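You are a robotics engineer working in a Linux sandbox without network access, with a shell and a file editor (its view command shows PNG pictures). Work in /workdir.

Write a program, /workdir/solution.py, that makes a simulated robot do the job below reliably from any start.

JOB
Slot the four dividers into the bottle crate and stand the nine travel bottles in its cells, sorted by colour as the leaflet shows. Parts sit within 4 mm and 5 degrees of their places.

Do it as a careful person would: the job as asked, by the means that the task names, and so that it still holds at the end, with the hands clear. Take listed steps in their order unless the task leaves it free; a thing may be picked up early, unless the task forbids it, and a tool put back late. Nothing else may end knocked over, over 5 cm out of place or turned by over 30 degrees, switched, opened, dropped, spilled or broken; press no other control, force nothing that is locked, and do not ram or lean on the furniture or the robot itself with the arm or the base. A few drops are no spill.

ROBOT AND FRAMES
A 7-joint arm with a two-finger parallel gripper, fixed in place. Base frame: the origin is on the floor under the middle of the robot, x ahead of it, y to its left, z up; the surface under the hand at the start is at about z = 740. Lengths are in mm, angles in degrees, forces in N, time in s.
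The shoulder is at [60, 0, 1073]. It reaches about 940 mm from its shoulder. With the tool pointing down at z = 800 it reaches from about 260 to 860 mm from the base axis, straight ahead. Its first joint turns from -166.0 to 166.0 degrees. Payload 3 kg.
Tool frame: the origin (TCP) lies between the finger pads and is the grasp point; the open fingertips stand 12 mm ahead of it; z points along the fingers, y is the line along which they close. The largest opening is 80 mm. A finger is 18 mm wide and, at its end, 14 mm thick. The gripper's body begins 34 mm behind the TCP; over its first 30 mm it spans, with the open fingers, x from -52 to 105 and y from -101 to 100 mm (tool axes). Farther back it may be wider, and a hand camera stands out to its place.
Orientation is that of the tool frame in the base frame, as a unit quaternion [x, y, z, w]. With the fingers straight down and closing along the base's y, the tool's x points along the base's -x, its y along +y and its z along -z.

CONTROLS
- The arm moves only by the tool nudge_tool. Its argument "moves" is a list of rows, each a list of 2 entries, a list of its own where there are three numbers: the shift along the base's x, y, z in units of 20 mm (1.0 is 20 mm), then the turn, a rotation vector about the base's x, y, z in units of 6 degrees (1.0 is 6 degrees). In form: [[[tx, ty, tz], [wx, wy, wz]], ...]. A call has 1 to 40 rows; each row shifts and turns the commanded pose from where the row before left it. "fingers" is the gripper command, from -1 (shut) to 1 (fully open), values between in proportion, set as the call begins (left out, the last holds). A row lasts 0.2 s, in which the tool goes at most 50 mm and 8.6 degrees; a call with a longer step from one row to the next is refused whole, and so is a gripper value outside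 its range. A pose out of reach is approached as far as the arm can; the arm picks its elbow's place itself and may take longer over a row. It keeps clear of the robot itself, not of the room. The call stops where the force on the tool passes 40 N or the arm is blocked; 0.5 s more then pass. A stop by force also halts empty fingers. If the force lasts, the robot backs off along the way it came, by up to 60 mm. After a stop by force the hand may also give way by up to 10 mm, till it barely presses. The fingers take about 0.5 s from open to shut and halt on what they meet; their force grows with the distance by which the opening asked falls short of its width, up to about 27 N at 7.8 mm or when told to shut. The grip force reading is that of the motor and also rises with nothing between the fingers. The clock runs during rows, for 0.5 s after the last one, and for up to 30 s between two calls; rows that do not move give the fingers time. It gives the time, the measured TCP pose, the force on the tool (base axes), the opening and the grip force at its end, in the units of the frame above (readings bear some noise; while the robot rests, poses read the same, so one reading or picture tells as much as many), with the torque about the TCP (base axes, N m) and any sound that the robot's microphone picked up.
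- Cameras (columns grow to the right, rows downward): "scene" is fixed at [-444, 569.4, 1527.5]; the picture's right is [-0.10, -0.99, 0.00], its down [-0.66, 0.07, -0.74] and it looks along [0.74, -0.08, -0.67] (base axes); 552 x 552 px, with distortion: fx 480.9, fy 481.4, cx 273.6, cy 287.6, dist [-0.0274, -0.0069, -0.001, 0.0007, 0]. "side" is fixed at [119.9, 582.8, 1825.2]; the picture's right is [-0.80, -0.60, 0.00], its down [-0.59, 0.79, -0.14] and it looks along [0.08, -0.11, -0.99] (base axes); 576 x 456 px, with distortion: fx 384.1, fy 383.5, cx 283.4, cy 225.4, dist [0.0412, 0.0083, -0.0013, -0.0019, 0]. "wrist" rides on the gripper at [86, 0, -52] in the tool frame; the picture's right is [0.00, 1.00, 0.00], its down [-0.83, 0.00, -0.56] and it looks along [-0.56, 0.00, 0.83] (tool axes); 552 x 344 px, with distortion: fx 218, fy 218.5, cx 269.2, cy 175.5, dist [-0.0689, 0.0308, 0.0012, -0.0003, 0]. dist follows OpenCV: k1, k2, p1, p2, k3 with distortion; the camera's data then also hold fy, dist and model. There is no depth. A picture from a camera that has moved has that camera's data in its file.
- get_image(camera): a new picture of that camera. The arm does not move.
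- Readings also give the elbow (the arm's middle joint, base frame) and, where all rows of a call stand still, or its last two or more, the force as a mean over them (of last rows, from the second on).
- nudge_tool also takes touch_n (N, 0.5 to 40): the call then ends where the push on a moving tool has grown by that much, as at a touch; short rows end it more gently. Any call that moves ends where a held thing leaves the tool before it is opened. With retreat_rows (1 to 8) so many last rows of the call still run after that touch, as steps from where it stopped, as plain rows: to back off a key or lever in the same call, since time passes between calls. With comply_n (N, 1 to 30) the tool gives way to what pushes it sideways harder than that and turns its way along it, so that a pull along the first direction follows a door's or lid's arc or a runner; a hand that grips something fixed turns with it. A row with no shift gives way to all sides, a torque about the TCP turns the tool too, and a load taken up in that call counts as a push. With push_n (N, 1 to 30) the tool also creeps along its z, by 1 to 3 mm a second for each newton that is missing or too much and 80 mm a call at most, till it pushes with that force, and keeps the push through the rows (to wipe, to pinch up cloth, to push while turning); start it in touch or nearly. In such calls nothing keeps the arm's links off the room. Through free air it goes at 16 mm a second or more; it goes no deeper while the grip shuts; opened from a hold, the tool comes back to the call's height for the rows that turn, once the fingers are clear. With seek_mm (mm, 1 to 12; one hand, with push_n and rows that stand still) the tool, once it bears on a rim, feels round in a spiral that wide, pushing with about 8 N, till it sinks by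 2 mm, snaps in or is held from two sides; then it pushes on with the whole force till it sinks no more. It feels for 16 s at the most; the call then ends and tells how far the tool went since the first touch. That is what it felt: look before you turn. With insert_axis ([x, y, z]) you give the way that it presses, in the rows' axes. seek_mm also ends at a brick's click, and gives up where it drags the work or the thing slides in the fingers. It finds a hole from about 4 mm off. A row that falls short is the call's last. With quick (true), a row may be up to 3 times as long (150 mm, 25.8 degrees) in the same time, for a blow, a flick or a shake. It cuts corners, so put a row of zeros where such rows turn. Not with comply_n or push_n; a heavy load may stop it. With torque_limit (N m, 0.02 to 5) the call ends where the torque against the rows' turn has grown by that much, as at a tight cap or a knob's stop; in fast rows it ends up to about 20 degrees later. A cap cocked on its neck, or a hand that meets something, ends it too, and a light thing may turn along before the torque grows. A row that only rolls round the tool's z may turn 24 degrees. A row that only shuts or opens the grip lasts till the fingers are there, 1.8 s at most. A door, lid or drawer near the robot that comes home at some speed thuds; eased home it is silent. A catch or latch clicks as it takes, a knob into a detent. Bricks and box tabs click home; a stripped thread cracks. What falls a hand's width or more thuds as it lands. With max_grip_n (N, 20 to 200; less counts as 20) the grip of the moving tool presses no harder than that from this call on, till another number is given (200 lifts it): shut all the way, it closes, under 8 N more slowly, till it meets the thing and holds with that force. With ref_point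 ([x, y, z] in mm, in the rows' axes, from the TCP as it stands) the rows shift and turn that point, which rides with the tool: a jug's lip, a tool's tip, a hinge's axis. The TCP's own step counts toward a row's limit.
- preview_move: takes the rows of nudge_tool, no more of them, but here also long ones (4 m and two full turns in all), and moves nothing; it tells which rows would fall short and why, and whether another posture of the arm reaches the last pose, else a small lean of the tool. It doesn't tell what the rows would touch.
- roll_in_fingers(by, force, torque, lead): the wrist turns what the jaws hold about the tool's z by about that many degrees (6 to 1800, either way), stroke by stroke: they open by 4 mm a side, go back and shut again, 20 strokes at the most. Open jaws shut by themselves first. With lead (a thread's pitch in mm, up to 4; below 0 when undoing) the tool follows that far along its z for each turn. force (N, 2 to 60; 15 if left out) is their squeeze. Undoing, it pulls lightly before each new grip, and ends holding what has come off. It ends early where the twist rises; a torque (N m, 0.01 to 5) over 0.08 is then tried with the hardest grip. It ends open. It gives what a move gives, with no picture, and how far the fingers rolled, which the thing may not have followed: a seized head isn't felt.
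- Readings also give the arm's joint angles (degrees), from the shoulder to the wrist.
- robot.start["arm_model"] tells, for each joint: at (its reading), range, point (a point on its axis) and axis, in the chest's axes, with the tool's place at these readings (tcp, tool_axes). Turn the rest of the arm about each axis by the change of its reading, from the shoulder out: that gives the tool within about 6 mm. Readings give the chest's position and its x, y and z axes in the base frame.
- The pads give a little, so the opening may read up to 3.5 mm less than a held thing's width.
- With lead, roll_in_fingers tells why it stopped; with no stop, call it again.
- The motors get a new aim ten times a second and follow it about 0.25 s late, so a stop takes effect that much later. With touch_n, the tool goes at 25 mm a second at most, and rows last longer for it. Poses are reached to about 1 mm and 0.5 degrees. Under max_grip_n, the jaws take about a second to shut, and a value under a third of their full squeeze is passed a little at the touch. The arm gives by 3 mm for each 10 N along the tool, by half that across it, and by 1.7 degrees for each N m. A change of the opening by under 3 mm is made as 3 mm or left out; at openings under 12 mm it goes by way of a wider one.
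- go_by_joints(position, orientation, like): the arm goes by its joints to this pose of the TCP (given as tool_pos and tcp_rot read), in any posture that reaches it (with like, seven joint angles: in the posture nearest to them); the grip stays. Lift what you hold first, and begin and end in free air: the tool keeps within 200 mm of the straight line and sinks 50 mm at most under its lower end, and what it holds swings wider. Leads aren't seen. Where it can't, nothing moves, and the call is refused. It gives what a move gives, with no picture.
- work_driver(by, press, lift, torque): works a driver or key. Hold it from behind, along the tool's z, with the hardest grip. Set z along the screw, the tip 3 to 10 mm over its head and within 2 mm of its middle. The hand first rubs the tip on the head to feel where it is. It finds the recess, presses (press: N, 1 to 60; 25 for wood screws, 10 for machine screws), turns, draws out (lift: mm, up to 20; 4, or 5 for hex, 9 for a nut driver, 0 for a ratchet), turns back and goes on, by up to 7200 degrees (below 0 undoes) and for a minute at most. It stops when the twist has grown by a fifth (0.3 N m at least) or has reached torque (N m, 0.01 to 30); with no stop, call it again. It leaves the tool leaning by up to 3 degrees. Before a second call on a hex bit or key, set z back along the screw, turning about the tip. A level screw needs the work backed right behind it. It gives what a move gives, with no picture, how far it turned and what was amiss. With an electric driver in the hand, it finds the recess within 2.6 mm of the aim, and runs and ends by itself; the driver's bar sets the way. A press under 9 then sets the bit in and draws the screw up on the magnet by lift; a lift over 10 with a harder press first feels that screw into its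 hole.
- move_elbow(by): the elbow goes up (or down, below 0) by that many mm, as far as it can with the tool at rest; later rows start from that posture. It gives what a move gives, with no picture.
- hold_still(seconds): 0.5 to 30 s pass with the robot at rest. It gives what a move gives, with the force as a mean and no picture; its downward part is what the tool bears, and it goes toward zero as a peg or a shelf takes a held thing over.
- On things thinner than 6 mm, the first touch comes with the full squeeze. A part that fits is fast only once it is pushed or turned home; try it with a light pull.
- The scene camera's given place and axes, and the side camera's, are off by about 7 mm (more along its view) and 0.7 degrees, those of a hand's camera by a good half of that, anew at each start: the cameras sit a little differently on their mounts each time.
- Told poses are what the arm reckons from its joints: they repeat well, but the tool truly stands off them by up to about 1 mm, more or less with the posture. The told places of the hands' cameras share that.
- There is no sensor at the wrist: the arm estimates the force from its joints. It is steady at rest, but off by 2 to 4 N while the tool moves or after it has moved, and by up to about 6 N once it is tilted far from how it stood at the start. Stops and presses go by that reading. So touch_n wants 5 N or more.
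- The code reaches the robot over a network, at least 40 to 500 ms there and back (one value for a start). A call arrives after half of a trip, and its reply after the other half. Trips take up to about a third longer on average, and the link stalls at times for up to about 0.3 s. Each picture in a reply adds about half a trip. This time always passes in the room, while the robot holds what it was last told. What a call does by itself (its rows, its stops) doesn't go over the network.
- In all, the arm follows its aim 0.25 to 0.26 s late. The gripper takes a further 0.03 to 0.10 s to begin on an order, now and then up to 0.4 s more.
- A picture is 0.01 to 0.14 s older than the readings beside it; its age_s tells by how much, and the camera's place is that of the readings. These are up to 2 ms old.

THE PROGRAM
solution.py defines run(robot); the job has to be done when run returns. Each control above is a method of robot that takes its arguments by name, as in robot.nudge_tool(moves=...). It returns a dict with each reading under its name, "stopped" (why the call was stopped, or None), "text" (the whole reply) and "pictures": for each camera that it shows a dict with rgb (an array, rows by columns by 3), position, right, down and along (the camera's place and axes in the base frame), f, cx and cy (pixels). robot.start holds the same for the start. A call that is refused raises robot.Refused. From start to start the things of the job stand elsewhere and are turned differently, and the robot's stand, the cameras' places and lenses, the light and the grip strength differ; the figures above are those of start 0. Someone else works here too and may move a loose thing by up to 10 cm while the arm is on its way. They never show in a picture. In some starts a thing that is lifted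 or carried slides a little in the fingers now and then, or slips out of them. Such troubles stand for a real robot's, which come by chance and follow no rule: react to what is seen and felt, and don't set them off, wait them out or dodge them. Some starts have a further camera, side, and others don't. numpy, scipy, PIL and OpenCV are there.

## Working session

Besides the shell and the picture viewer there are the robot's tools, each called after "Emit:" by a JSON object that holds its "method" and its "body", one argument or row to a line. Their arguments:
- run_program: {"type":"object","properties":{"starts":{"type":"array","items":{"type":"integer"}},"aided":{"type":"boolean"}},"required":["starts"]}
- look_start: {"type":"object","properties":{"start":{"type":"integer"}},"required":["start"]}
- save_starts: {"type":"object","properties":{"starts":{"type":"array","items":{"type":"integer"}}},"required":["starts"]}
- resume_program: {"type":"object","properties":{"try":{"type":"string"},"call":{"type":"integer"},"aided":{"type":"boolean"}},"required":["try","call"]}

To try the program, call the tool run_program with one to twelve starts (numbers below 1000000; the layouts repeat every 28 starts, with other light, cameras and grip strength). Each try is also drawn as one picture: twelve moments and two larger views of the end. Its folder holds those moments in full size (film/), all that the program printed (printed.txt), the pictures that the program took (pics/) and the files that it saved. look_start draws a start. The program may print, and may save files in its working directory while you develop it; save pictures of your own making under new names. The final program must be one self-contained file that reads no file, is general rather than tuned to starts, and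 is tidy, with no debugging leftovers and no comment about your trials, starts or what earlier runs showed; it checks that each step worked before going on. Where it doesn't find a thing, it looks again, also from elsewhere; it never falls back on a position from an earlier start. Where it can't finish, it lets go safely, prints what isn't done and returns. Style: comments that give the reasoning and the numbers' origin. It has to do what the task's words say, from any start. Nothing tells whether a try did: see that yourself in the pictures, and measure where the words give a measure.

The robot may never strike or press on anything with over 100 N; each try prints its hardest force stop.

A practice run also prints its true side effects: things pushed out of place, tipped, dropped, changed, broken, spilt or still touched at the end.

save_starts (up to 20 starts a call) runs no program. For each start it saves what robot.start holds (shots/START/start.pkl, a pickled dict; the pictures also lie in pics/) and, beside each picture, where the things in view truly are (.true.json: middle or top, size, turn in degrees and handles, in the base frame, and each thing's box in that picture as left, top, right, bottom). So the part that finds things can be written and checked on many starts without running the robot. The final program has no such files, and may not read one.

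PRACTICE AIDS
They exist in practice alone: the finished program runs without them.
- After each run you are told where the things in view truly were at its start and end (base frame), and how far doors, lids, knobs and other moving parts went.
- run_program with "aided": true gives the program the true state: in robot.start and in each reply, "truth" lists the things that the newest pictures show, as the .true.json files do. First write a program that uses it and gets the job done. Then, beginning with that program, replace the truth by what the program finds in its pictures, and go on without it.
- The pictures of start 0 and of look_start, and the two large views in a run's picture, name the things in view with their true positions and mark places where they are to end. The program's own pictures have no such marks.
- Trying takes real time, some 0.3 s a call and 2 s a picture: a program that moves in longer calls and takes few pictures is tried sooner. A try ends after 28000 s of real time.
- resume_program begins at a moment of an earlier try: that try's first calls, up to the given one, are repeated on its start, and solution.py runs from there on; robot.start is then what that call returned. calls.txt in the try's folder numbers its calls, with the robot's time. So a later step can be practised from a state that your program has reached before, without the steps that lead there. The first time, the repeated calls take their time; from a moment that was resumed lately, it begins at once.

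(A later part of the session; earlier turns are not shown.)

```bash
cd /workdir && cat src/30_view.py src/35_fit.py
```

```text
# ---------------------------------------------------------------------------- pictures

CLASSES = COLOURS + ("table", "board", "wood", "tan", "neutral")


def ramp(values, zero, one):
    return np.clip((values - zero) / (one - zero), 0, 1)


class View:
    """A picture of the wrist camera, with its colour classes; `riders` are the hand and what it holds."""

    def __init__(self, picture, lens, riders):
        self.told = pose(picture["position"], np.c_[picture["right"], picture["down"], picture["along"]])
        self.lens, self.riders = lens, riders
        self.focal = np.array([picture["f"], picture.get("fy", picture["f"])])
        self.middle = np.array([picture["cx"], picture["cy"]])
        self.distortion = np.asarray(picture.get("dist", np.zeros(5)), float)
        rgb = picture["rgb"].astype(np.float32)
        self.size = np.array(rgb.shape[1::-1])
        self.rgb = cv2.GaussianBlur(rgb, (0, 0), 0.7)
        self.classes = self.classify(np.log(cv2.GaussianBlur(rgb, (0, 0), 1.0) + 4))
        self.masked = None

    def classify(self, logs):
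        """For each colour class a map from 0 to 1.

        Ratios of red and blue to green hardly change in a shadow. They are taken relative to
        the green table top, which cancels the colour cast. The bounds lie midway between
        the clusters that the things form in that plane.
        """
        red, blue = logs[..., 0] - logs[..., 1], logs[..., 2] - logs[..., 1]
        greenish = (red < -0.04) & (red > -0.3) & (blue < 0) & (blue > -0.33) & (logs[..., 1] > 4.3)
        if self.lens.table_colour:
            reference = self.lens.table_colour
        elif greenish.any():
            reference = tuple(np.median(plane[greenish]) for plane in (red, blue))
        else:
            reference = (-0.15, -0.15)
        if greenish.mean() > 0.1:
            self.lens.table_colour = reference
        red, blue = red - reference[0], blue - reference[1]
        bright = ramp(logs[..., 0] - np.percentile(logs[..., 1], 75), -0.55, -0.35)   # unlike the crate's inside
        lit = ramp(logs.max(-1), 3.0, 3.5)
        warm = ramp(red, 0.31, 0.38) * ramp(blue + 0.25 * red, 0.08, -0.02)
        pale = ramp(red, 0.06, 0.12) * ramp(red, 0.38, 0.31)
        tint = red - blue
        return {"table": ramp(red, -0.14, -0.08) * ramp(red, 0.12, 0.06) * ramp(blue, 0.14, 0.08) * lit,
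                "teal": ramp(red, -0.10, -0.20) * lit,
                "pink": ramp(red, 0.36, 0.48) * ramp(blue + 0.25 * red, 0.02, 0.12) * lit,
                "orange": warm * ramp(tint, 0.75, 0.95) * bright,
                "wood": warm,
                "tan": warm,
                "board": pale * ramp(tint, 0.27, 0.35) * ramp(blue + 1.5 * red, 0.03, 0.13) * lit,
                "neutral": pale * ramp(tint, 0.35, 0.27) * lit}

    @property
    def frame(self):
        return self.told @ self.lens.correction

    @property
    def eye(self):
        return self.frame[:3, 3]

    def project(self, points):
        """Pixels for points of the base frame, and whether each lies in the picture."""
        seen = apply(inverse(self.frame), points)
        flat = seen[..., :2] / np.maximum(seen[..., 2:], 1e-3)
        limit = 1.3 * np.linalg.norm(self.size / 2 / self.focal)
        ahead = np.linalg.norm(flat, axis=-1) < limit
        x, y = np.moveaxis(np.clip(flat, -limit, limit), -1, 0)
        k1, k2, p1, p2, k3 = self.distortion
        r2 = x * x + y * y
        radial = 1 + r2 * (k1 + r2 * (k2 + r2 * k3))
        bent = np.stack([x * radial + 2 * p1 * x * y + p2 * (r2 + 2 * x * x),
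                         y * radial + p1 * (r2 + 2 * y * y) + 2 * p2 * x * y], -1)
        pixels = bent * self.focal + self.middle
        return pixels, ahead & np.all((pixels > 2) & (pixels < self.size - 3), axis=-1)

    def sees(self, points, things=(), margin=1.5):
        """Pixels for the points, and whether each is in the picture with nothing before it."""
        pixels, visible = self.project(points)
        eye = self.eye
        for thing in things:
            visible[visible] = ~thing.hides(eye, points[visible], margin)
        for rider in self.riders:
            visible[visible] = ~rider.hides(eye, points[visible], 2.0)
        return pixels, visible

    def covered_by(self, thing, parts):
        """The pixels that some convex parts of a thing cover."""
        mask = np.zeros(self.size[::-1], np.uint8)
        for part in parts:
            pixels, _ = self.project(apply(thing.frame, skin_of((part,))))
            cv2.fillConvexPoly(mask, cv2.convexHull(pixels.round().astype(np.int32)), 1)
        return mask

    def set_apart(self, crate):
        """Leave as tan only the warm colours that the crate does not account for."""
        covered = cv2.dilate(self.covered_by(crate, [Crate.OUTSIDE]), np.ones((7, 7)))
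        self.classes["tan"] = self.classes["wood"] * (1 - covered)

    def read(self, points, names):
        """Colour classes where distant points appear, and whether they do appear, clear of the hand."""
        if self.masked is None:
            covered = sum(self.covered_by(rider, rider.parts) for rider in self.riders)
            self.masked = cv2.dilate(covered, np.ones((13, 13))) > 0
        pixels, inside = self.project(points)
        column, row = np.moveaxis(np.clip(pixels + 0.5, 0, self.size - 1).astype(int), -1, 0)
        return np.array([self.classes[name][row, column] for name in names]), inside & ~self.masked[row, column]

    def find_edges(self, pixels, normals, reach, colour):
        """How far along its normal each edge lies from its pixel, and how clear it is (0 to 1).

        `colour`, if given, is the class expected behind the edge and not in front of it.
        """
        offsets = np.arange(-reach - 2, reach + 2.1, 0.5)
        line = (pixels[:, None] + offsets[:, None] * normals[:, None]).astype(np.float32)
        sideways = (normals[:, None, ::-1] * [1.2, -1.2]).astype(np.float32)
        profile = sum(cv2.remap(self.rgb, line + k * sideways, None, cv2.INTER_CUBIC, borderMode=cv2.BORDER_REPLICATE)
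                      for k in (-1, 0, 1)) / 3
        slope = np.linalg.norm(np.gradient(profile, 0.5, axis=1), axis=-1)
        clarity = slope / (profile.mean(-1) + 30)
        clarity = (clarity / (clarity + 0.06))[:, 4:-4]
        if colour:
            share = cv2.remap(self.classes[colour], line, None, cv2.INTER_LINEAR)
            clarity *= 0.35 + 0.65 * share[:, :-8] * (1 - share[:, 8:])
        before, here, after = slope[:, 3:-5], slope[:, 4:-4], slope[:, 5:-3]
        clarity *= (here >= before) & (here > after) & (here > 2.5)
        best = np.argmax(clarity * np.exp(-0.5 * (offsets[4:-4] / reach) ** 2), axis=1)
        pick = np.arange(len(best)), best
        vertex = 0.25 * (before - after)[pick] / np.minimum((before - 2 * here + after)[pick], -1e-6)
        return offsets[4:-4][best] + np.clip(vertex, -0.25, 0.25), clarity[pick]


class Lens:
    """What is learnt about the wrist camera: its true place on its mount, and its colour cast."""

    def __init__(self):
        self.correction = np.eye(4)
        self.table_colour = None


# ---------------------------------------------------------------------------- fitting shapes to edges

# How far a fit may move a thing, as standard deviations along and about the thing's own axes.
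FREE = (30, 30, 30, 20, 20, 20)
NEARBY = (10, 10, 10, 8, 8, 15)
UPRIGHT = (10, 10, 4, 0.3, 0.3, 15)
SLIDING = (30, 30, 0.01, 0.001, 0.001, 20)
IN_RACK = (30, 30, 0.5, 3, 0.1, 20)     # a divider may lean by some 3 degrees between its rails


def match_edges(thing, view, others, reach):
    """Pair the thing's visible edges with those in the picture, up to `reach` pixels away.

    Gives the points (base frame), how many pixels each moves across its edge for a mm along
    the base's axes, the pixels it is off, and the edges' clarity.
    """
    eye = view.eye
    spacing = np.clip(np.linalg.norm(thing.position - eye) / 50, 2.5, 8)
    groups = thing.edges(apply(inverse(thing.frame), eye), spacing)
    if reach > 5:   # from afar, edges with no colour to tell them by are too easily mixed up
        groups = [group for group in groups if group[2]]
    points = apply(thing.frame, np.vstack([group[0] for group in groups]))
    directions = np.vstack([group[1] for group in groups]) @ thing.frame[:3, :3].T
    colours = np.concatenate([np.full(len(group[0]), group[2] or "") for group in groups])
    # Points are drawn toward the eye a little, so that what touches the thing does not hide it.
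    lifted = points + 3 * unit(eye - points)
    pixels, visible = view.sees(lifted, [other for other in others if other is not thing], 1.0)
    visible[visible] = ~thing.hides(eye, lifted[visible], -0.7)
    points, directions, pixels, colours = points[visible], directions[visible], pixels[visible], colours[visible]
    rates = (view.project(points[:, None] + 0.1 * np.eye(3))[0] - pixels[:, None]) / 0.1
    normals = unit(np.einsum("ni,nij->nj", directions, rates))[:, ::-1] * [1, -1]
    off, clarity = np.zeros(len(points)), np.zeros(len(points))
    for colour in set(colours):
        same = colours == colour
        off[same], clarity[same] = view.find_edges(pixels[same], normals[same], reach, colour)
    return points, np.einsum("nij,nj->ni", rates, normals), off, clarity


def influence(frame, points, rates):
    """How the pixels follow a small shift and turn along a frame's own axes."""
    lever = np.radians(np.cross(points - frame[:3, 3], rates))
    return np.c_[rates @ frame[:3, :3], lever @ frame[:3, :3]]


def edge_weights(off, clarity, reach):
    """Wrong pairings are many, so their pull falls off fast beyond a third of the reach."""
    return clarity / (1 + (off / max(0.5, reach / 3)) ** 2) ** 2


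def fit(thing, views, others=(), freedom=FREE, reaches=(8, 5, 3, 2, 2), expected=None):
    """Move the thing till its edges lie on those in the views; gives the share that then do.

    It is held to the pose `expected` (else the one it has) as loosely as `freedom` says.
    """
    expected = thing.frame if expected is None else expected
    stiffness = np.diag(1 / np.square(freedom))
    share = 0.0
    for reach in reaches:
        matches = [match_edges(thing, view, others, reach) for view in views]
        points, rates, off, clarity = (np.concatenate(column) for column in zip(*matches))
        if len(points) < 8:
            return 0.0
        rows = influence(thing.frame, points, rates)
        strayed = inverse(expected) @ thing.frame
        strayed = np.r_[strayed[:3, 3], rotation_vector(strayed)]
        step = np.zeros(6)
        for _ in range(4):
            weighted = rows.T * edge_weights(off - rows @ step, clarity, reach)
            step = np.linalg.solve(weighted @ rows + stiffness, weighted @ off - stiffness @ strayed)
        thing.frame = thing.frame @ step_pose(step)
        share = np.mean((np.abs(off - rows @ step) < 1.0) & (clarity > 0.1))
    return share


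def calibrate(lens, crate, views, others):
    """Find the wrist camera's true place from views of the crate with the tool turned about.

    The unknowns are the camera's place on its mount (told to about 4 mm and 0.4 degrees), the
    crate's place on the level table, and a small error of the arm for each view.
    """
    spread = np.r_[[4] * 3, [0.5] * 3, 30, 30, 10, 0.001, 0.001, 20, ([0.3] * 3 + [0.03] * 3) * len(views)]
    for reach in (14, 10, 6, 4, 3, 2, 2):
        blocks, offs, clarities = [], [], []
        for index, view in enumerate(views):
            points, rates, off, clarity = match_edges(crate, view, others, reach)
            block = np.zeros((len(points), len(spread)))
            block[:, :6] = block[:, 12 + 6 * index:18 + 6 * index] = -influence(view.frame, points, rates)
            block[:, 6:12] = influence(crate.frame, points, rates)
            blocks.append(block), offs.append(off), clarities.append(clarity)
        rows, off, clarity = np.vstack(blocks), np.concatenate(offs), np.concatenate(clarities)
        strayed = np.r_[lens.correction[:3, 3], rotation_vector(lens.correction), np.zeros(len(spread) - 6)]
        step = np.zeros(len(spread))
        for _ in range(4):
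            weighted = rows.T * 4 * edge_weights(off - rows @ step, clarity, reach)
            step = np.linalg.solve(weighted @ rows + np.diag(spread ** -2), weighted @ off - strayed / spread ** 2)
        lens.correction = lens.correction @ step_pose(step[:6])
        crate.frame = crate.frame @ step_pose(step[6:12])
    return np.mean((np.abs(off - rows @ step) < 1.0) & (clarity > 0.1))
```

```bash
cd /workdir && cat src/40_find.py
```

```text
# ---------------------------------------------------------------------------- finding things

def poll(views, points, names, screens=()):
    """For each colour class, the share of the views that show it where each point appears.

    A view has no say on a point that one of the `screens` hides from it. Points that few
    views see come out low in all classes.
    """
    total, count = np.zeros((len(names), len(points)), np.float32), np.zeros(len(points), np.float32)
    for view in views:
        classes, visible = view.read(points, names)
        for screen in screens:
            visible[visible] = ~screen.hides(view.eye, points[visible], -0.5)
        total += classes * visible
        count += visible
    return dict(zip(names, total / np.maximum(count + 0.3, 1.3)))


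class Plan:
    """A map of the table top and what is above it, on a square grid."""

    def __init__(self, low, high, cell):
        self.low, self.cell = np.asarray(low, float), cell
        self.xs, self.ys = (np.arange(a, b, cell) for a, b in zip(low, high))

    def poll(self, views, heights, names, screens=()):
        """Shares of colour classes, indexed by x, y and, for several heights, height."""
        shape = (len(self.xs), len(self.ys)) + np.shape(heights)
        shares = poll(views, lattice(self.xs, self.ys, np.atleast_1d(heights)), names, screens)
        return {name: share.reshape(shape) for name, share in shares.items()}

    def match(self, layers, reach, yaws, count=1, apart=50.0):
        """The best places for a pattern, as (score, x, y, yaw).

        Each layer is a map and a function of the pattern's own x and y that tells where that
        map counts; the score is the sum of the maps' means over those regions.
        """
        span = np.arange(-int(reach / self.cell), int(reach / self.cell) + 1) * self.cell
        dx, dy = np.meshgrid(span, span, indexing="ij")
        scores = []
        for yaw in np.radians(yaws):
            x, y = dx * np.cos(yaw) + dy * np.sin(yaw), dy * np.cos(yaw) - dx * np.sin(yaw)
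            kernels = [region(x, y).astype(np.float32) for _, region in layers]
            scores.append(sum(cv2.filter2D(layer, -1, kernel / kernel.sum(), borderType=cv2.BORDER_CONSTANT)
                              for (layer, _), kernel in zip(layers, kernels)))
        best, which = np.max(scores, axis=0), np.argmax(scores, axis=0)
        places = []
        for _ in range(count):
            i, j = np.unravel_index(best.argmax(), best.shape)
            places.append((best[i, j], self.xs[i], self.ys[j], yaws[which[i, j]]))
            best[np.hypot(self.xs[:, None] - self.xs[i], self.ys - self.ys[j]) < apart] = -np.inf
        return places


def band(half_x, half_y, inner, outer):
    """The region between two distances from a rectangle's outline, counted outward."""
    def region(x, y):
        distance = np.maximum(np.abs(x) - half_x, np.abs(y) - half_y)
        return (distance > inner) & (distance <= outer)
    return region


def find_table(views):
    plan = Plan((-1000, -1000), (1001, 1001), 20.0)
    green = ndimage.binary_opening(plan.poll(views, NOMINAL_TABLE, ["table"])["table"] > 0.5, np.ones((3, 3)))
    return Table(lattice(plan.xs, plan.ys)[green.ravel()]) if green.any() else None


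def find_crate(views, plan, table):
    """The crate: a wooden rim with no wood round it. Its labelled side is not told yet."""
    wood = plan.poll(views, table + Crate.HEIGHT, ["wood"])["wood"]
    size = Crate.HALF_X, Crate.HALF_Y
    (score, x, y, yaw), = plan.match([(wood, band(*size, -12, 0)), (-wood, band(*size, 6, 26))],
                                     160, np.arange(0, 180, 4))
    return Crate(upright(x, y, table, yaw)) if score > 0.2 else None


def face_label(crate, views, others):
    """Turn the crate's frame to its label; tells whether the label could be seen.

    The label has a bar for each column in the colour of its bottles, as the leaflet sorts them.
    """
    bars = lattice([-1, 0, 1], np.arange(-18, 19, 6), np.arange(26, 44, 2))
    points = np.c_[bars[:, 0] * Crate.PITCH_X + bars[:, 1], np.full(len(bars), -Crate.HALF_Y), bars[:, 2]]
    scores = []
    for frame in (crate.frame, crate.frame @ turn(Z, 180)):
        facing = [view for view in views if unit(apply(inverse(frame), view.eye) + Crate.HALF_Y * Y)[1] < -0.15]
        shares = poll(facing, apply(frame, points), COLOURS[:2], others)
        scores.append(shares["pink"][bars[:, 0] == -1].mean() + shares["teal"][bars[:, 0] == 0].mean())
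    if scores[1] > scores[0]:
        crate.frame = crate.frame @ turn(Z, 180)
    return max(scores) > 0.05 + 2 * min(scores)


def find_boards(views, plan, table):
    shares = plan.poll(views, table + Board.HEIGHT, ["board", "table"])
    contrast = shares["board"] - shares["table"]
    size = Board.HALF, Board.HALF
    places = plan.match([(contrast, band(*size, -40, 0)), (-contrast, band(*size, 0, 20))],
                        215, np.arange(0, 90, 3), count=2, apart=2 * Board.HALF)
    return [Board(upright(x, y, table, yaw)) for score, x, y, yaw in places if score > 0.6]


def find_leaflet(views, plan, table):
    """The leaflet: the foot of a pale sheet, with bare table before it and at its two ends."""
    shares = plan.poll(views, table, ["neutral", "table"])
    contrast = shares["neutral"] - shares["table"]
    half = Leaflet.HALF
    layers = [(contrast, lambda x, y: (np.abs(x) < half) & (y > 0) & (y < 25)),
              (-contrast, lambda x, y: (np.abs(x) < half) & (y < 0) & (y > -25)),
              (contrast / 2, lambda x, y: (np.abs(np.abs(x) - half + 15) < 15) & (y > 0) & (y < 25)),
              (-contrast / 2, lambda x, y: (np.abs(np.abs(x) - half - 15) < 15) & (y > 0) & (y < 25))]
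    (score, x, y, yaw), = plan.match(layers, half + 35, np.arange(0, 360, 3))
    return Leaflet(upright(x, y, table, yaw)) if score > 1.2 else None


def divider_quality(divider, views, others):
    """How well the views show grey all along the divider's upper part and none past its ends."""
    xs = np.r_[-divider.half - 12, np.linspace(8 - divider.half, divider.half - 8, 12), divider.half + 12]
    points = lattice(xs, [0], (-3, -12, -24))
    screens = [other for other in others if other is not divider]
    grey = poll(views, apply(divider.frame, points), ["neutral"], screens)["neutral"].reshape(len(xs), -1).mean(1)
    return grey[1:-1].reshape(6, 2).mean(1).min() - 0.7 * grey[[0, -1]].max()


def find_dividers(views, plan, table, wanted, others):
    """Dividers that stand in their racks: thin grey lines at the height of their upper edges."""
    top = table + Board.HEIGHT + Divider.HEIGHT
    grey = plan.poll(views, top - 4, ["neutral"], others)["neutral"]
    candidates = []
    for kind in DIVIDERS:
        half = Divider.LENGTHS[kind] / 2
        layers = [(grey, band(half, 0, -9, plan.cell * 0.6)),
                  (-0.6 * grey, band(half, 0, 7, 16)),
                  (-0.4 * grey, lambda x, y: (np.abs(np.abs(x) - half - 17) < 13) & (np.abs(y) < 3))]
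        for _, x, y, yaw in plan.match(layers, half + 32, np.arange(0, 180, 2), wanted[kind] and 6, apart=30):
            divider = Divider(upright(x, y, top, yaw), kind)
            share = fit(divider, views, others, IN_RACK, (6, 4, 3, 2))
            candidates.append((share * divider_quality(divider, views, others), divider))
    found = []
    for quality, divider in sorted(candidates, key=lambda entry: -entry[0]):
        middle = apply(divider.frame, lattice((-30, 0, 30), [0], [-20]))
        needed = sum(other.kind == divider.kind for other in found) < wanted[divider.kind]
        if quality > 0.12 and needed and all(other.distance(middle).min() > 10 for other in found + others):
            found.append(divider)
    return found


# Points just inside a bottle's body and cap, at which a guess of its pose is tested.
BODY_POINTS = np.vstack([oblong(0.75, z, 8) for z in np.linspace(-60, 36, 6)])
CAP_POINTS = np.vstack([oblong(0.75, z, 8) for z in (50, 62)])

# How much each colour class speaks for a body or a cap being where it is seen. Ground speaks
# against it, but less so where a bottle can look like it: teal at a glancing angle like the
# table, and the orange bottles' white label like a board.
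EVIDENCE = {"pink": {"pink": 1.2, "table": -1.5, "board": -1.5, "wood": -0.7},
            "teal": {"teal": 2.0, "table": -0.5, "board": -1.5, "wood": -0.7},
            "orange": {"orange": 1.5, "tan": 1.5, "wood": -0.5, "table": -1.5, "board": -0.7},
            "cap": {"neutral": 1.0, "table": -1.0, "board": -1.0, "wood": -1.0, "pink": -0.5, "teal": -0.5}}


def evidence(shares, name):
    return sum(weight * shares[seen] for seen, weight in EVIDENCE[name].items())


def bottle_evidence(bottle, views, others):
    """What speaks for a body of each colour, and for a cap, where the bottle is thought to be."""
    screens = [other for other in others if other is not bottle]
    trunk = bottle.at(bottle.frame @ shift(z=Bottle.SHOULDER - Bottle.HALF))   # it may hide its own cap
    body = poll(views, apply(bottle.frame, BODY_POINTS), CLASSES, screens)
    cap = poll(views, apply(bottle.frame, CAP_POINTS), CLASSES, screens + [trunk])
    return {name: evidence(cap if name == "cap" else body, name).mean() for name in EVIDENCE}


def bottle_quality(bottle, share, views, others):
    """From 0 to 1, given the share of its edges that fit.

    A cap takes on some colour from what is near it, so it only has to be no ground.
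    """
    seen = bottle_evidence(bottle, views, others)
    return share * np.sqrt(ramp(seen[bottle.colour], 0, 0.6)) * ramp(seen["cap"], -0.5, 0.1)


def best_bottle(views, guesses, colour, others, freedom=NEARBY):
    """Fit a bottle from the guessed poses in turn; gives the best one's quality and that bottle."""
    best = (0.0, None)
    for frame in guesses:
        bottle = Bottle(frame, colour)
        share = fit(bottle, views, others, freedom, (6, 4, 3, 2, 2))
        middle = apply(bottle.frame, lattice([0], [0], (-40, -20, 0, 20, 40)))
        if all(other.distance(middle).min() > 3 for other in others):
            best = max(best, (bottle_quality(bottle, share, views, others), bottle), key=lambda entry: entry[0])
        if best[0] > 0.8:
            break
    return best


def find_standing_bottles(views, table, wanted, others):
    """Bottles that stand on the table, on a board or in the crate, found by their white caps."""
    plan, middle = Plan(table.low, table.high, 4.0), table.height + Board.HEIGHT / 2 + Bottle.HALF
    caps = evidence(plan.poll(views, middle + Bottle.HALF - 10, CLASSES, others), "cap")
    layers = [(caps, band(21, 11, -30, 0)), (-0.5 * caps, band(26, 15, 6, 22))]
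    found = []
    for score, x, y, yaw in plan.match(layers, 60, np.arange(0, 180, 15), count=18, apart=30):
        guess = Bottle(upright(x, y, middle, yaw), None)
        seen = bottle_evidence(guess, views, others + found)
        colour = max(COLOURS, key=seen.get)
        if score > 0.5 and seen[colour] > 0 and sum(other.colour == colour for other in found) < wanted[colour]:
            guesses = [guess.frame @ turn(Z, angle) for angle in (0, 60, 120)]
            quality, bottle = best_bottle(views, guesses, colour, others + found, UPRIGHT)
            if quality > 0.3:
                found.append(bottle)
    return found


def fallen_attitudes():
    """The ways a bottle can lean or lie, on a side or on an edge, with its foot at height 0."""
    frames = [turn(Z, yaw) @ turn(Y, tilt) @ turn(Z, roll)
              for yaw in range(0, 360, 12) for tilt in (25, 45, 65, 90) for roll in (0, 90)]
    return [shift(z=-apply(frame, Bottle.SKIN)[:, 2].min()) @ frame for frame in frames]


def guess_fallen_bottle(views, spot, colour, others):
    """The likeliest poses, a few, of a bottle that rests on a level near the spot and lies over it."""
    cell = 5.0
    plan, heights = Plan(spot[:2] - 125, spot[:2] + 126, cell), spot[2] + np.arange(0, 155, cell)
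    shares = plan.poll(views, heights, CLASSES, others)
    volumes = evidence(shares, colour), evidence(shares, "cap")
    points = lattice(plan.xs, plan.ys, heights)
    for thing in others:
        taken = thing.distance(points).reshape(volumes[0].shape) < 0
        volumes[0][taken] = volumes[1][taken] = -1
    places = spot + lattice(np.arange(-50, 51, cell), np.arange(-50, 51, cell), (0, 2 * cell))
    guesses = []
    for attitude in fallen_attitudes():
        score = 0
        for volume, probes, weight in zip(volumes, (BODY_POINTS, CAP_POINTS), (0.7, 0.3)):
            cells = ((places[:, None] + apply(attitude, probes) - points[0]) / cell).round().astype(int)
            score = score + weight * volume[tuple(np.moveaxis(cells, -1, 0))].mean(1)
        guesses.append((score.max(), shift(*places[score.argmax()]) @ attitude))
    guesses.sort(key=lambda guess: -guess[0])
    chosen = []
    for score, frame in guesses:
        unlike = all(frame[:3, 2] @ other[:3, 2] < 0.9 or abs(frame[:3, 0] @ other[:3, 0]) < 0.7 for other in chosen)
        if score > max(0.15, guesses[0][0] - 0.2) and unlike and len(chosen) < 4:
            chosen.append(frame)
    return chosen


def refit_fallen_bottle(views, frame, colour, others):
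    """The best of the poses that are easily mixed up: moved by a cap's length, or turned end for end."""
    guesses = [frame @ turn(X, flip) @ shift(z=along) for flip in (0, 180) for along in (0, -20, -10, 20)]
    return best_bottle(views, guesses, colour, others)


def find_fallen_bottles(views, table, colour, count, others):
    """Bottles that lie or lean. Places where all views agree on their colour are tried, the clearest first."""
    plan = Plan(table.low - 20, table.high + 20, 10.0)
    columns, heights = lattice(plan.xs, plan.ys), table.height + np.arange(15, 125, 15)
    heat = np.clip(evidence(plan.poll(views, heights, CLASSES, others), colour), 0, None)
    heat = ndimage.gaussian_filter(heat, (1.2, 1.2, 0.7)).reshape(len(columns), -1)
    heat[table.inset(columns) < -30] = 0
    found = []
    for _ in range(count + 3):
        if heat.max() < 0.08 or len(found) == count:
            break
        column, level = np.unravel_index(heat.argmax(), heat.shape)
        high = heights[level] > table.height + Divider.HEIGHT    # then it may lie on top of the dividers
        floors = table.height + np.array([0, Crate.FLOOR + Divider.HEIGHT - 5][:1 + high])
        around = others + found
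        guesses = [guess for floor in floors
                   for guess in guess_fallen_bottle(views, np.r_[columns[column], floor], colour, around)]
        quality, bottle = best_bottle(views, guesses, colour, around)
        if bottle:
            quality, bottle = refit_fallen_bottle(views, bottle.frame, colour, around)
        tried = columns[[column]]
        if quality > 0.4:
            found.append(bottle)
            tried = apply(bottle.frame, BODY_POINTS)[:, :2]
        heat[np.linalg.norm(columns[:, None] - tried, axis=-1).min(1) < 30] = 0
    return found
```

```bash
cd /workdir && cat src/50_arm.py src/60_plan.py
```

```text
# ---------------------------------------------------------------------------- the arm

class Kinematics:
    """The arm's joints as the robot describes them, to plan for reach and for room round the links."""

    WRIST_BACK = 207.0      # from the TCP back along the tool to the level of the wrist's joints
    LINK_RADIUS = 65.0
    STRETCHED = 38.0        # the elbow is straight at 27 degrees, where the arm loses control of its reach

    def __init__(self, start):
        model = start["arm_model"]
        chest = pose(start["chest position"], np.transpose(start["chest axes"]))
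        self.rest = np.array(model["at"])
        self.points = apply(chest, model["point"])
        self.axes = unit(np.array(model["axis"]) @ chest[:3, :3].T)
        self.tool = chest @ pose(model["tcp"], np.transpose(model["tool_axes"]))
        self.shoulder = self.points[0]
        self.low, self.high = (np.array(model["range"]) + [10, -10]).T
        self.low[3], self.high[3] = self.STRETCHED, self.high[3] + 5

    def chain(self, joints):
        """The tool's pose, and each joint's point and axis."""
        turns = np.tile(np.eye(4), (len(joints), 1, 1))
        turns[:, :3, :3] = Rotation.from_rotvec(self.axes * (joints - self.rest)[:, None], degrees=True).as_matrix()
        turns[:, :3, 3] = self.points - np.einsum("nij,nj->ni", turns[:, :3, :3], self.points)
        frames = np.array(list(itertools.accumulate(turns, np.matmul)))
        points = np.einsum("nij,nj->ni", frames[:, :3, :3], self.points) + frames[:, :3, 3]
        return frames[-1] @ self.tool, points, np.einsum("nij,nj->ni", frames[:, :3, :3], self.axes)

    def solve(self, target, joints=None):
        """Joint angles for a tool pose with the elbow up, near the given ones; None if out of reach."""
        back = target[:3, 3] - self.WRIST_BACK * target[:3, 2] - self.shoulder
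        if np.linalg.norm(back) > 815:   # upper arm, forearm and wrist in one line
            return None
        if joints is None:
            azimuth = heading(back)
            middle = (self.low[6] + self.high[6]) / 2
            joints = np.array([azimuth, 20, 0, 100, 0, 60, middle + wrap(azimuth + 90 - heading(target[:3, 1]) - middle)])
        scale = np.array([1, 1, 1, 4, 4, 4])
        upright_elbow = np.diag([0, 0, 0.01, 0, 0, 0, 0])
        for _ in range(25):
            tool, points, axes = self.chain(joints)
            error = scale * step_between(tool, target)
            if np.linalg.norm(error) < 0.3:
                return joints
            rates = scale * np.c_[np.radians(np.cross(axes, tool[:3, 3] - points)), axes]
            step = np.linalg.solve(rates @ rates.T + 0.1 * np.eye(7) + upright_elbow, rates @ error - upright_elbow @ joints)
            joints = np.clip(joints + step / max(1, np.abs(step).max() / 25), self.low, self.high)
        return None

    def links(self, joints):
        """Centres of balls that hold the forearm and the wrist."""
        _, points, axes = self.chain(joints)
        return np.vstack([np.linspace(points[3], points[4], 6), points[5] + np.outer((-50, 50), axes[5])])

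    def drawn_in(self, frame, height, radius):
        """The pose raised to a height, its wrist no farther from the shoulder than `radius`."""
        out = (frame[:3, 3] - self.WRIST_BACK * frame[:3, 2] - self.shoulder)[:2]
        wanted = np.clip(np.linalg.norm(out), 300, radius)
        return shift(*(wanted * unit(out) - out), height - frame[2, 3]) @ frame


class Arm:
    """Moves the tool and keeps the last readings."""

    ROW_SHIFT, ROW_TURN, ROWS = 45.0, 8.0, 40    # within a call's limits
    TOUCH = 8.0                                  # twice the error of the force reading

    def __init__(self, robot):
        self.robot, self.model = robot, Kinematics(robot.start)
        self.holding = False
        self.take(robot.start)
        self.aim = self.tool     # rows count from the commanded pose, which no reply tells

    def take(self, reply):
        self.tool = pose(reply["tool_pos"], Rotation.from_quat(reply["tcp_rot"]).as_matrix())
        self.joints = np.array(reply["joint angles"])
        self.opening, self.force = reply["finger_gap"], np.array(reply["wrist_force"])
        self.stopped = reply["stopped"]

    def finish(self, reply, target):
        """Tells whether the tool has got to the target."""
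        self.take(reply)
        distance, angle = gap_between(self.tool, target)
        arrived = not self.stopped and distance < 4 and angle < 2
        self.aim = target if arrived else self.tool
        if self.holding and self.opening < 1:
            self.holding = False
            raise Trouble("the part slipped out of the fingers")
        return arrived

    def attempt(self, *targets, pace=1.0, **options):
        """Go in straight lines through the targets; tells whether the tool got there."""
        rows, last = [], self.aim
        for target in targets:
            step = step_between(last, target)
            count = int(max(np.linalg.norm(step[:3]) / self.ROW_SHIFT, np.linalg.norm(step[3:]) / self.ROW_TURN) / pace) + 1
            rows += [[(step[:3] / count / 20).tolist(), (step[3:] / count / 6).tolist()]] * count
            last = target
        for first in range(0, len(rows), self.ROWS):
            reply = self.robot.nudge_tool(moves=rows[first:first + self.ROWS], **options)
            if reply["stopped"]:
                break
        return self.finish(reply, last)

    def move(self, *targets, **options):
        if not self.attempt(*targets, **options):
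            raise Trouble(self.stopped or "the arm fell short")

    def feel(self, *targets):
        """Go slowly and stop at a touch; tells whether the tool got there."""
        return self.attempt(*targets, touch_n=self.TOUCH)

    def settle(self, target):
        """Come to a pose always from the same side, so that the joints' friction leaves the same error."""
        sideways = unit(np.cross(Z, target[:3, 3]))
        self.move(stepped(target, np.r_[3 * sideways + 8 * Z, -1.5 * Z]), target, pace=0.2)

    def travel(self, target):
        """Swing round to a pose in free air. Going by joints keeps the elbow up and the wrist unwound."""
        goal = self.model.solve(target)
        if goal is None:
            raise Trouble("a pose is out of reach")
        legs = int(abs(goal[0] - self.joints[0] + goal[2] - self.joints[2]) / 50) + 1   # a long arc is refused
        for joints in np.linspace(self.joints, goal, legs + 1)[1:]:
            frame = target if np.allclose(joints, goal) else self.model.chain(joints)[0]
            quaternion = Rotation.from_matrix(frame[:3, :3]).as_quat()
            reply = self.robot.go_by_joints(position=frame[:3, 3].tolist(), orientation=quaternion.tolist(),
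                                            like=joints.tolist())
            if not self.finish(reply, frame):
                raise Trouble(self.stopped or "the arm fell short")

    def set_fingers(self, opening):
        self.holding = False
        self.attempt(self.aim, self.aim, self.aim, fingers=float(np.clip(opening / 40 - 1, -1, 1)))

    def grip(self):
        self.set_fingers(0)
        self.holding = self.opening > 1


# ---------------------------------------------------------------------------- planning a move

CARRY = 320.0        # the TCP's height over the table on the way: a held bottle then clears standing ones by 50 mm
FAR = 760.0          # how far from the shoulder the wrist can be at that height
BACK_OFF = 60.0      # the fingers come and go along their own axis for this far
STEEPEST = 52.0      # a tool that leans more brings the arm's wrist down to the table
RELEASE = 6.0        # by this much the fingers open wider than a part to let it go

# The tool's pose in a part's frame as the fingers close (`frame`) and once they hold it (`held`).
Grip = namedtuple("Grip", "cost frame held width")
# A pose for a part, and how little it is liked. `place` names it if it is one of PLACES.
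Goal = namedtuple("Goal", "cost frame place")
Move = namedtuple("Move", "part grip opening goal")


@functools.lru_cache(maxsize=None)
def divider_grips(kind):
    """Grips on the upper edge, best where the camera just sees the near end, 79 mm from the TCP.

    The others serve where a divider stands at the end of the arm's reach: off its middle, with
    the tool leaning along it or even a little across it.
    """
    half = Divider.LENGTHS[kind] / 2
    grips = []
    for side, along, lean, skew in itertools.product((0, 180), (0, 25, -25, 45, -45, 65, -65), (0, 10, -10, 20, -20),
                                                     (0, 3, -3, 6, -6, 9, -9, 12, -12)):
        x = max(0.0, half - 79) + along
        if abs(x) < half - 15:
            spot = turn(Z, side) @ shift(x=-x, z=-8)
            grips.append(Grip(abs(along) / 15 + abs(lean) / 5 + abs(skew), spot @ turn(X, skew) @ turn(Y, 180 + lean),
                              spot @ turn(Y, 180 + lean), Divider.THICKNESS))
    return grips


@functools.lru_cache(maxsize=None)
def bottle_grips():
    """Grips across either side, from over the cap to square on, in which the housing clears the bottle."""
    bottle, grips = Bottle(np.eye(4), None), []
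    leans = (0, 15, -15, 30, -30, 45, -45, 60, -60, 75, -75, 90, -90, 110, -110, 130, -130)
    for roll, lean, depth, back in itertools.product((0, 90, 180, 270), leans, (7, 12, 22, 45, 66), (0, 5)):
        width = Bottle.WIDTH if roll % 180 else Bottle.THICKNESS
        frame = shift(z=Bottle.HALF - depth) @ turn(Z, roll) @ turn(Y, 180 + lean) @ shift(z=-back)
        # The pads should lie fully on the bottle, and its weight should not twist it in them.
        cost = (depth < 12) + back / 10 + abs(np.sin(np.radians(lean))) * (Bottle.HALF - depth) / 50 + (roll % 180 > 0) / 4
        if Hand(frame, width + 8).distance(bottle.skin).min() > 3:
            grips.append(Grip(cost, frame, frame, width))
    return grips


def tool_lean(frame):
    return 180 - tilt_of(frame)


class Room:
    """What the hand, the arm and a held part have to keep clear of."""

    AMPLE = 25.0

    def __init__(self, model, table, things):
        self.model, self.table, self.things = model, table, things
        self.skins = [thing.skin for thing in things]
        self.boxes = np.array([(skin.min(0) - self.AMPLE, skin.max(0) + self.AMPLE) for skin in self.skins])
        self.is_ground = np.array([isinstance(thing, Board) for thing in things] + [True])

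    def gaps(self, body):
        """The body's distance from each thing, up to AMPLE, and last from the table."""
        points = body.skin
        low, high = points.min(0), points.max(0)
        gaps = np.r_[np.full(len(self.things), self.AMPLE), low[2] - self.table.height]
        for index in np.flatnonzero(np.all((self.boxes[:, 0] < high) & (self.boxes[:, 1] > low), axis=1)):
            skin, (start, end) = self.skins[index], self.boxes[index]
            own = points[np.all((points > start) & (points < end), axis=1)]
            other = skin[np.all((skin > low - self.AMPLE) & (skin < high + self.AMPLE), axis=1)]
            gaps[index] = min(self.things[index].distance(own).min(initial=self.AMPLE),
                              body.distance(other).min(initial=self.AMPLE))
        return gaps

    def clears(self, body, path, least):
        """Whether the body keeps the given distances all along straight lines through the poses."""
        for start, end in zip(path, path[1:]):
            step = step_between(start, end)
            for share in np.linspace(0, 1, int(np.linalg.norm(step[:3]) / 20) + 2):
                if np.any(self.gaps(body.at(stepped(start, share * step))) < least):
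                    return False
        return True

    def over(self, frame, radius=FAR):
        return self.model.drawn_in(frame, self.table.height + CARRY, radius)

    def empty_way(self, tool):
        """The way out from a grip with open fingers; the way in is the same."""
        clear = tool @ shift(z=-BACK_OFF)
        return [tool, clear, self.over(clear)]

    def laden_way(self, tool):
        """The way up with a part, straight up for more than a divider's height; the way down is the same."""
        return [tool, shift(z=90) @ tool, self.over(tool)]

    def reaches(self, way):
        """Whether the arm can come down the way with room for its links."""
        joints = None
        for frame in reversed(way):
            joints = self.model.solve(frame, joints)
            if joints is None:
                return False
            balls = self.model.links(joints)
            gaps = [thing.distance(balls).min() for thing in self.things] + [balls[:, 2].min() - self.table.height]
            if min(gaps) < self.model.LINK_RADIUS:
                return False
        return True

    def admits(self, part, tool, opening, margin):
        """Whether the part can be taken from its pose, or left in it, by the tool in that pose."""
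        least = np.where(self.is_ground, 2.0, margin)
        hand = Hand(tool, opening)
        empty, laden = self.empty_way(tool), self.laden_way(tool)
        if np.any(self.gaps(hand) < least) or not (self.reaches(empty) and self.reaches(laden)):
            return False
        # A part may touch things where it rests; it only must not come closer to them.
        carried = [frame @ inverse(tool) @ part.frame for frame in laden]
        return (self.clears(hand, empty, least) and self.clears(hand, laden, least)
                and self.clears(part, carried, np.minimum(least, self.gaps(part) - 1.5)))

    def free_spots(self, count):
        """Spots on the bare table with room round them and in easy reach, as (cost, x, y, azimuth)."""
        spots = lattice(*(np.arange(low, high, 20.0) for low, high in zip(self.table.low, self.table.high)))
        room = self.table.inset(spots)
        for thing, skin in zip(self.things, self.skins):
            outline = cv2.convexHull(skin[:, :2].astype(np.float32))
            extra = 20 * isinstance(thing, Board)    # a board is no hindrance to the hand
            gap = np.array([-cv2.pointPolygonTest(outline, tuple(spot), True) for spot in spots])
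            room = np.minimum(room, np.where(gap > 35, gap + extra, gap))
        out = spots - self.model.shoulder[:2]
        costs = np.where(room > 45, np.abs(np.linalg.norm(out, axis=1) - 540) / 100 - np.minimum(room, 130) / 30, np.inf)
        chosen = []
        while len(chosen) < count and np.isfinite(costs.min()):
            best = costs.argmin()
            chosen.append((costs[best], *spots[best], heading(out[best])))
            costs[np.linalg.norm(spots - spots[best], axis=1) < 55] = np.inf
        return chosen

    def standing_goals(self):
        height = self.table.height + Bottle.HALF + 1.5
        return [Goal(cost, upright(x, y, height, azimuth + yaw), None)
                for cost, x, y, azimuth in self.free_spots(10) for yaw in range(0, 360, 45)]

    def lying_goals(self):
        """Poses on a side or an edge, best with the cap toward the robot, where a leaning tool can take it."""
        goals = []
        for (cost, x, y, azimuth), yaw, roll in itertools.product(self.free_spots(10), range(-120, 121, 30), range(0, 360, 90)):
            height = self.table.height + (Bottle.THICKNESS if roll % 180 else Bottle.WIDTH) / 2 + 1.5
            frame = upright(x, y, height, azimuth + yaw) @ turn(Y, -90) @ turn(Z, roll)
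            bottle = Bottle(frame, None)
            if self.table.inset(apply(frame, lattice([0], [0], both(Bottle.HALF)))).min() > 25 and self.gaps(bottle)[:-1].min() > 6:
                goals.append(Goal(cost + abs(yaw) / 90, frame, None))
        return goals

    def opening_for(self, part, grip):
        """How wide the fingers can come down round the part, with what cost; None if they cannot."""
        tool = part.frame @ grip.frame
        for cost, (spare, margin) in enumerate(((18, 7), (9, 2.5))):
            if self.admits(part, tool, grip.width + spare, margin):
                return cost, grip.width + spare
        return None

    def can_leave(self, part, held, width, goal):
        """Whether a part that is held in this way can be left at the goal."""
        tool = goal.frame @ held
        return tool_lean(tool) < STEEPEST and self.admits(part.at(goal.frame), tool, width + RELEASE, 2.5)

    def plan(self, part, grips, goals, then=None):
        """The best move of the part to one of the goals, and its cost; None if there is none.

        `then`, if given, tells for a goal whether the job can go on from there.
        """
        grips = [grip for grip in grips if tool_lean(part.frame @ grip.frame) < STEEPEST]
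        if not grips or not goals:
            return None
        first = np.array([tool_lean(part.frame @ grip.frame) for grip in grips])
        last = np.degrees(np.arccos(np.clip(-np.array([grip.held[:3, 2] for grip in grips])
                                            @ np.array([goal.frame[2, :3] for goal in goals]).T, -1, 1)))
        costs = np.add.outer([grip.cost for grip in grips] + (first / 40) ** 2, [goal.cost for goal in goals]) + (last / 40) ** 2
        costs[last >= STEEPEST] = np.inf
        openings = {}
        for _ in range(len(grips) + 400):
            i, j = np.unravel_index(costs.argmin(), costs.shape)
            if not np.isfinite(costs[i, j]):
                break
            if i not in openings:
                extra, openings[i] = self.opening_for(part, grips[i]) or (np.inf, None)
                costs[i] += extra
            elif not self.can_leave(part, grips[i].held, grips[i].width, goals[j]):
                costs[i, j] = np.inf
            elif then and not then(goals[j]):
                costs[:, j] = np.inf
            else:
                return costs[i, j], Move(part, grips[i], openings[i], goals[j])
        return None
```

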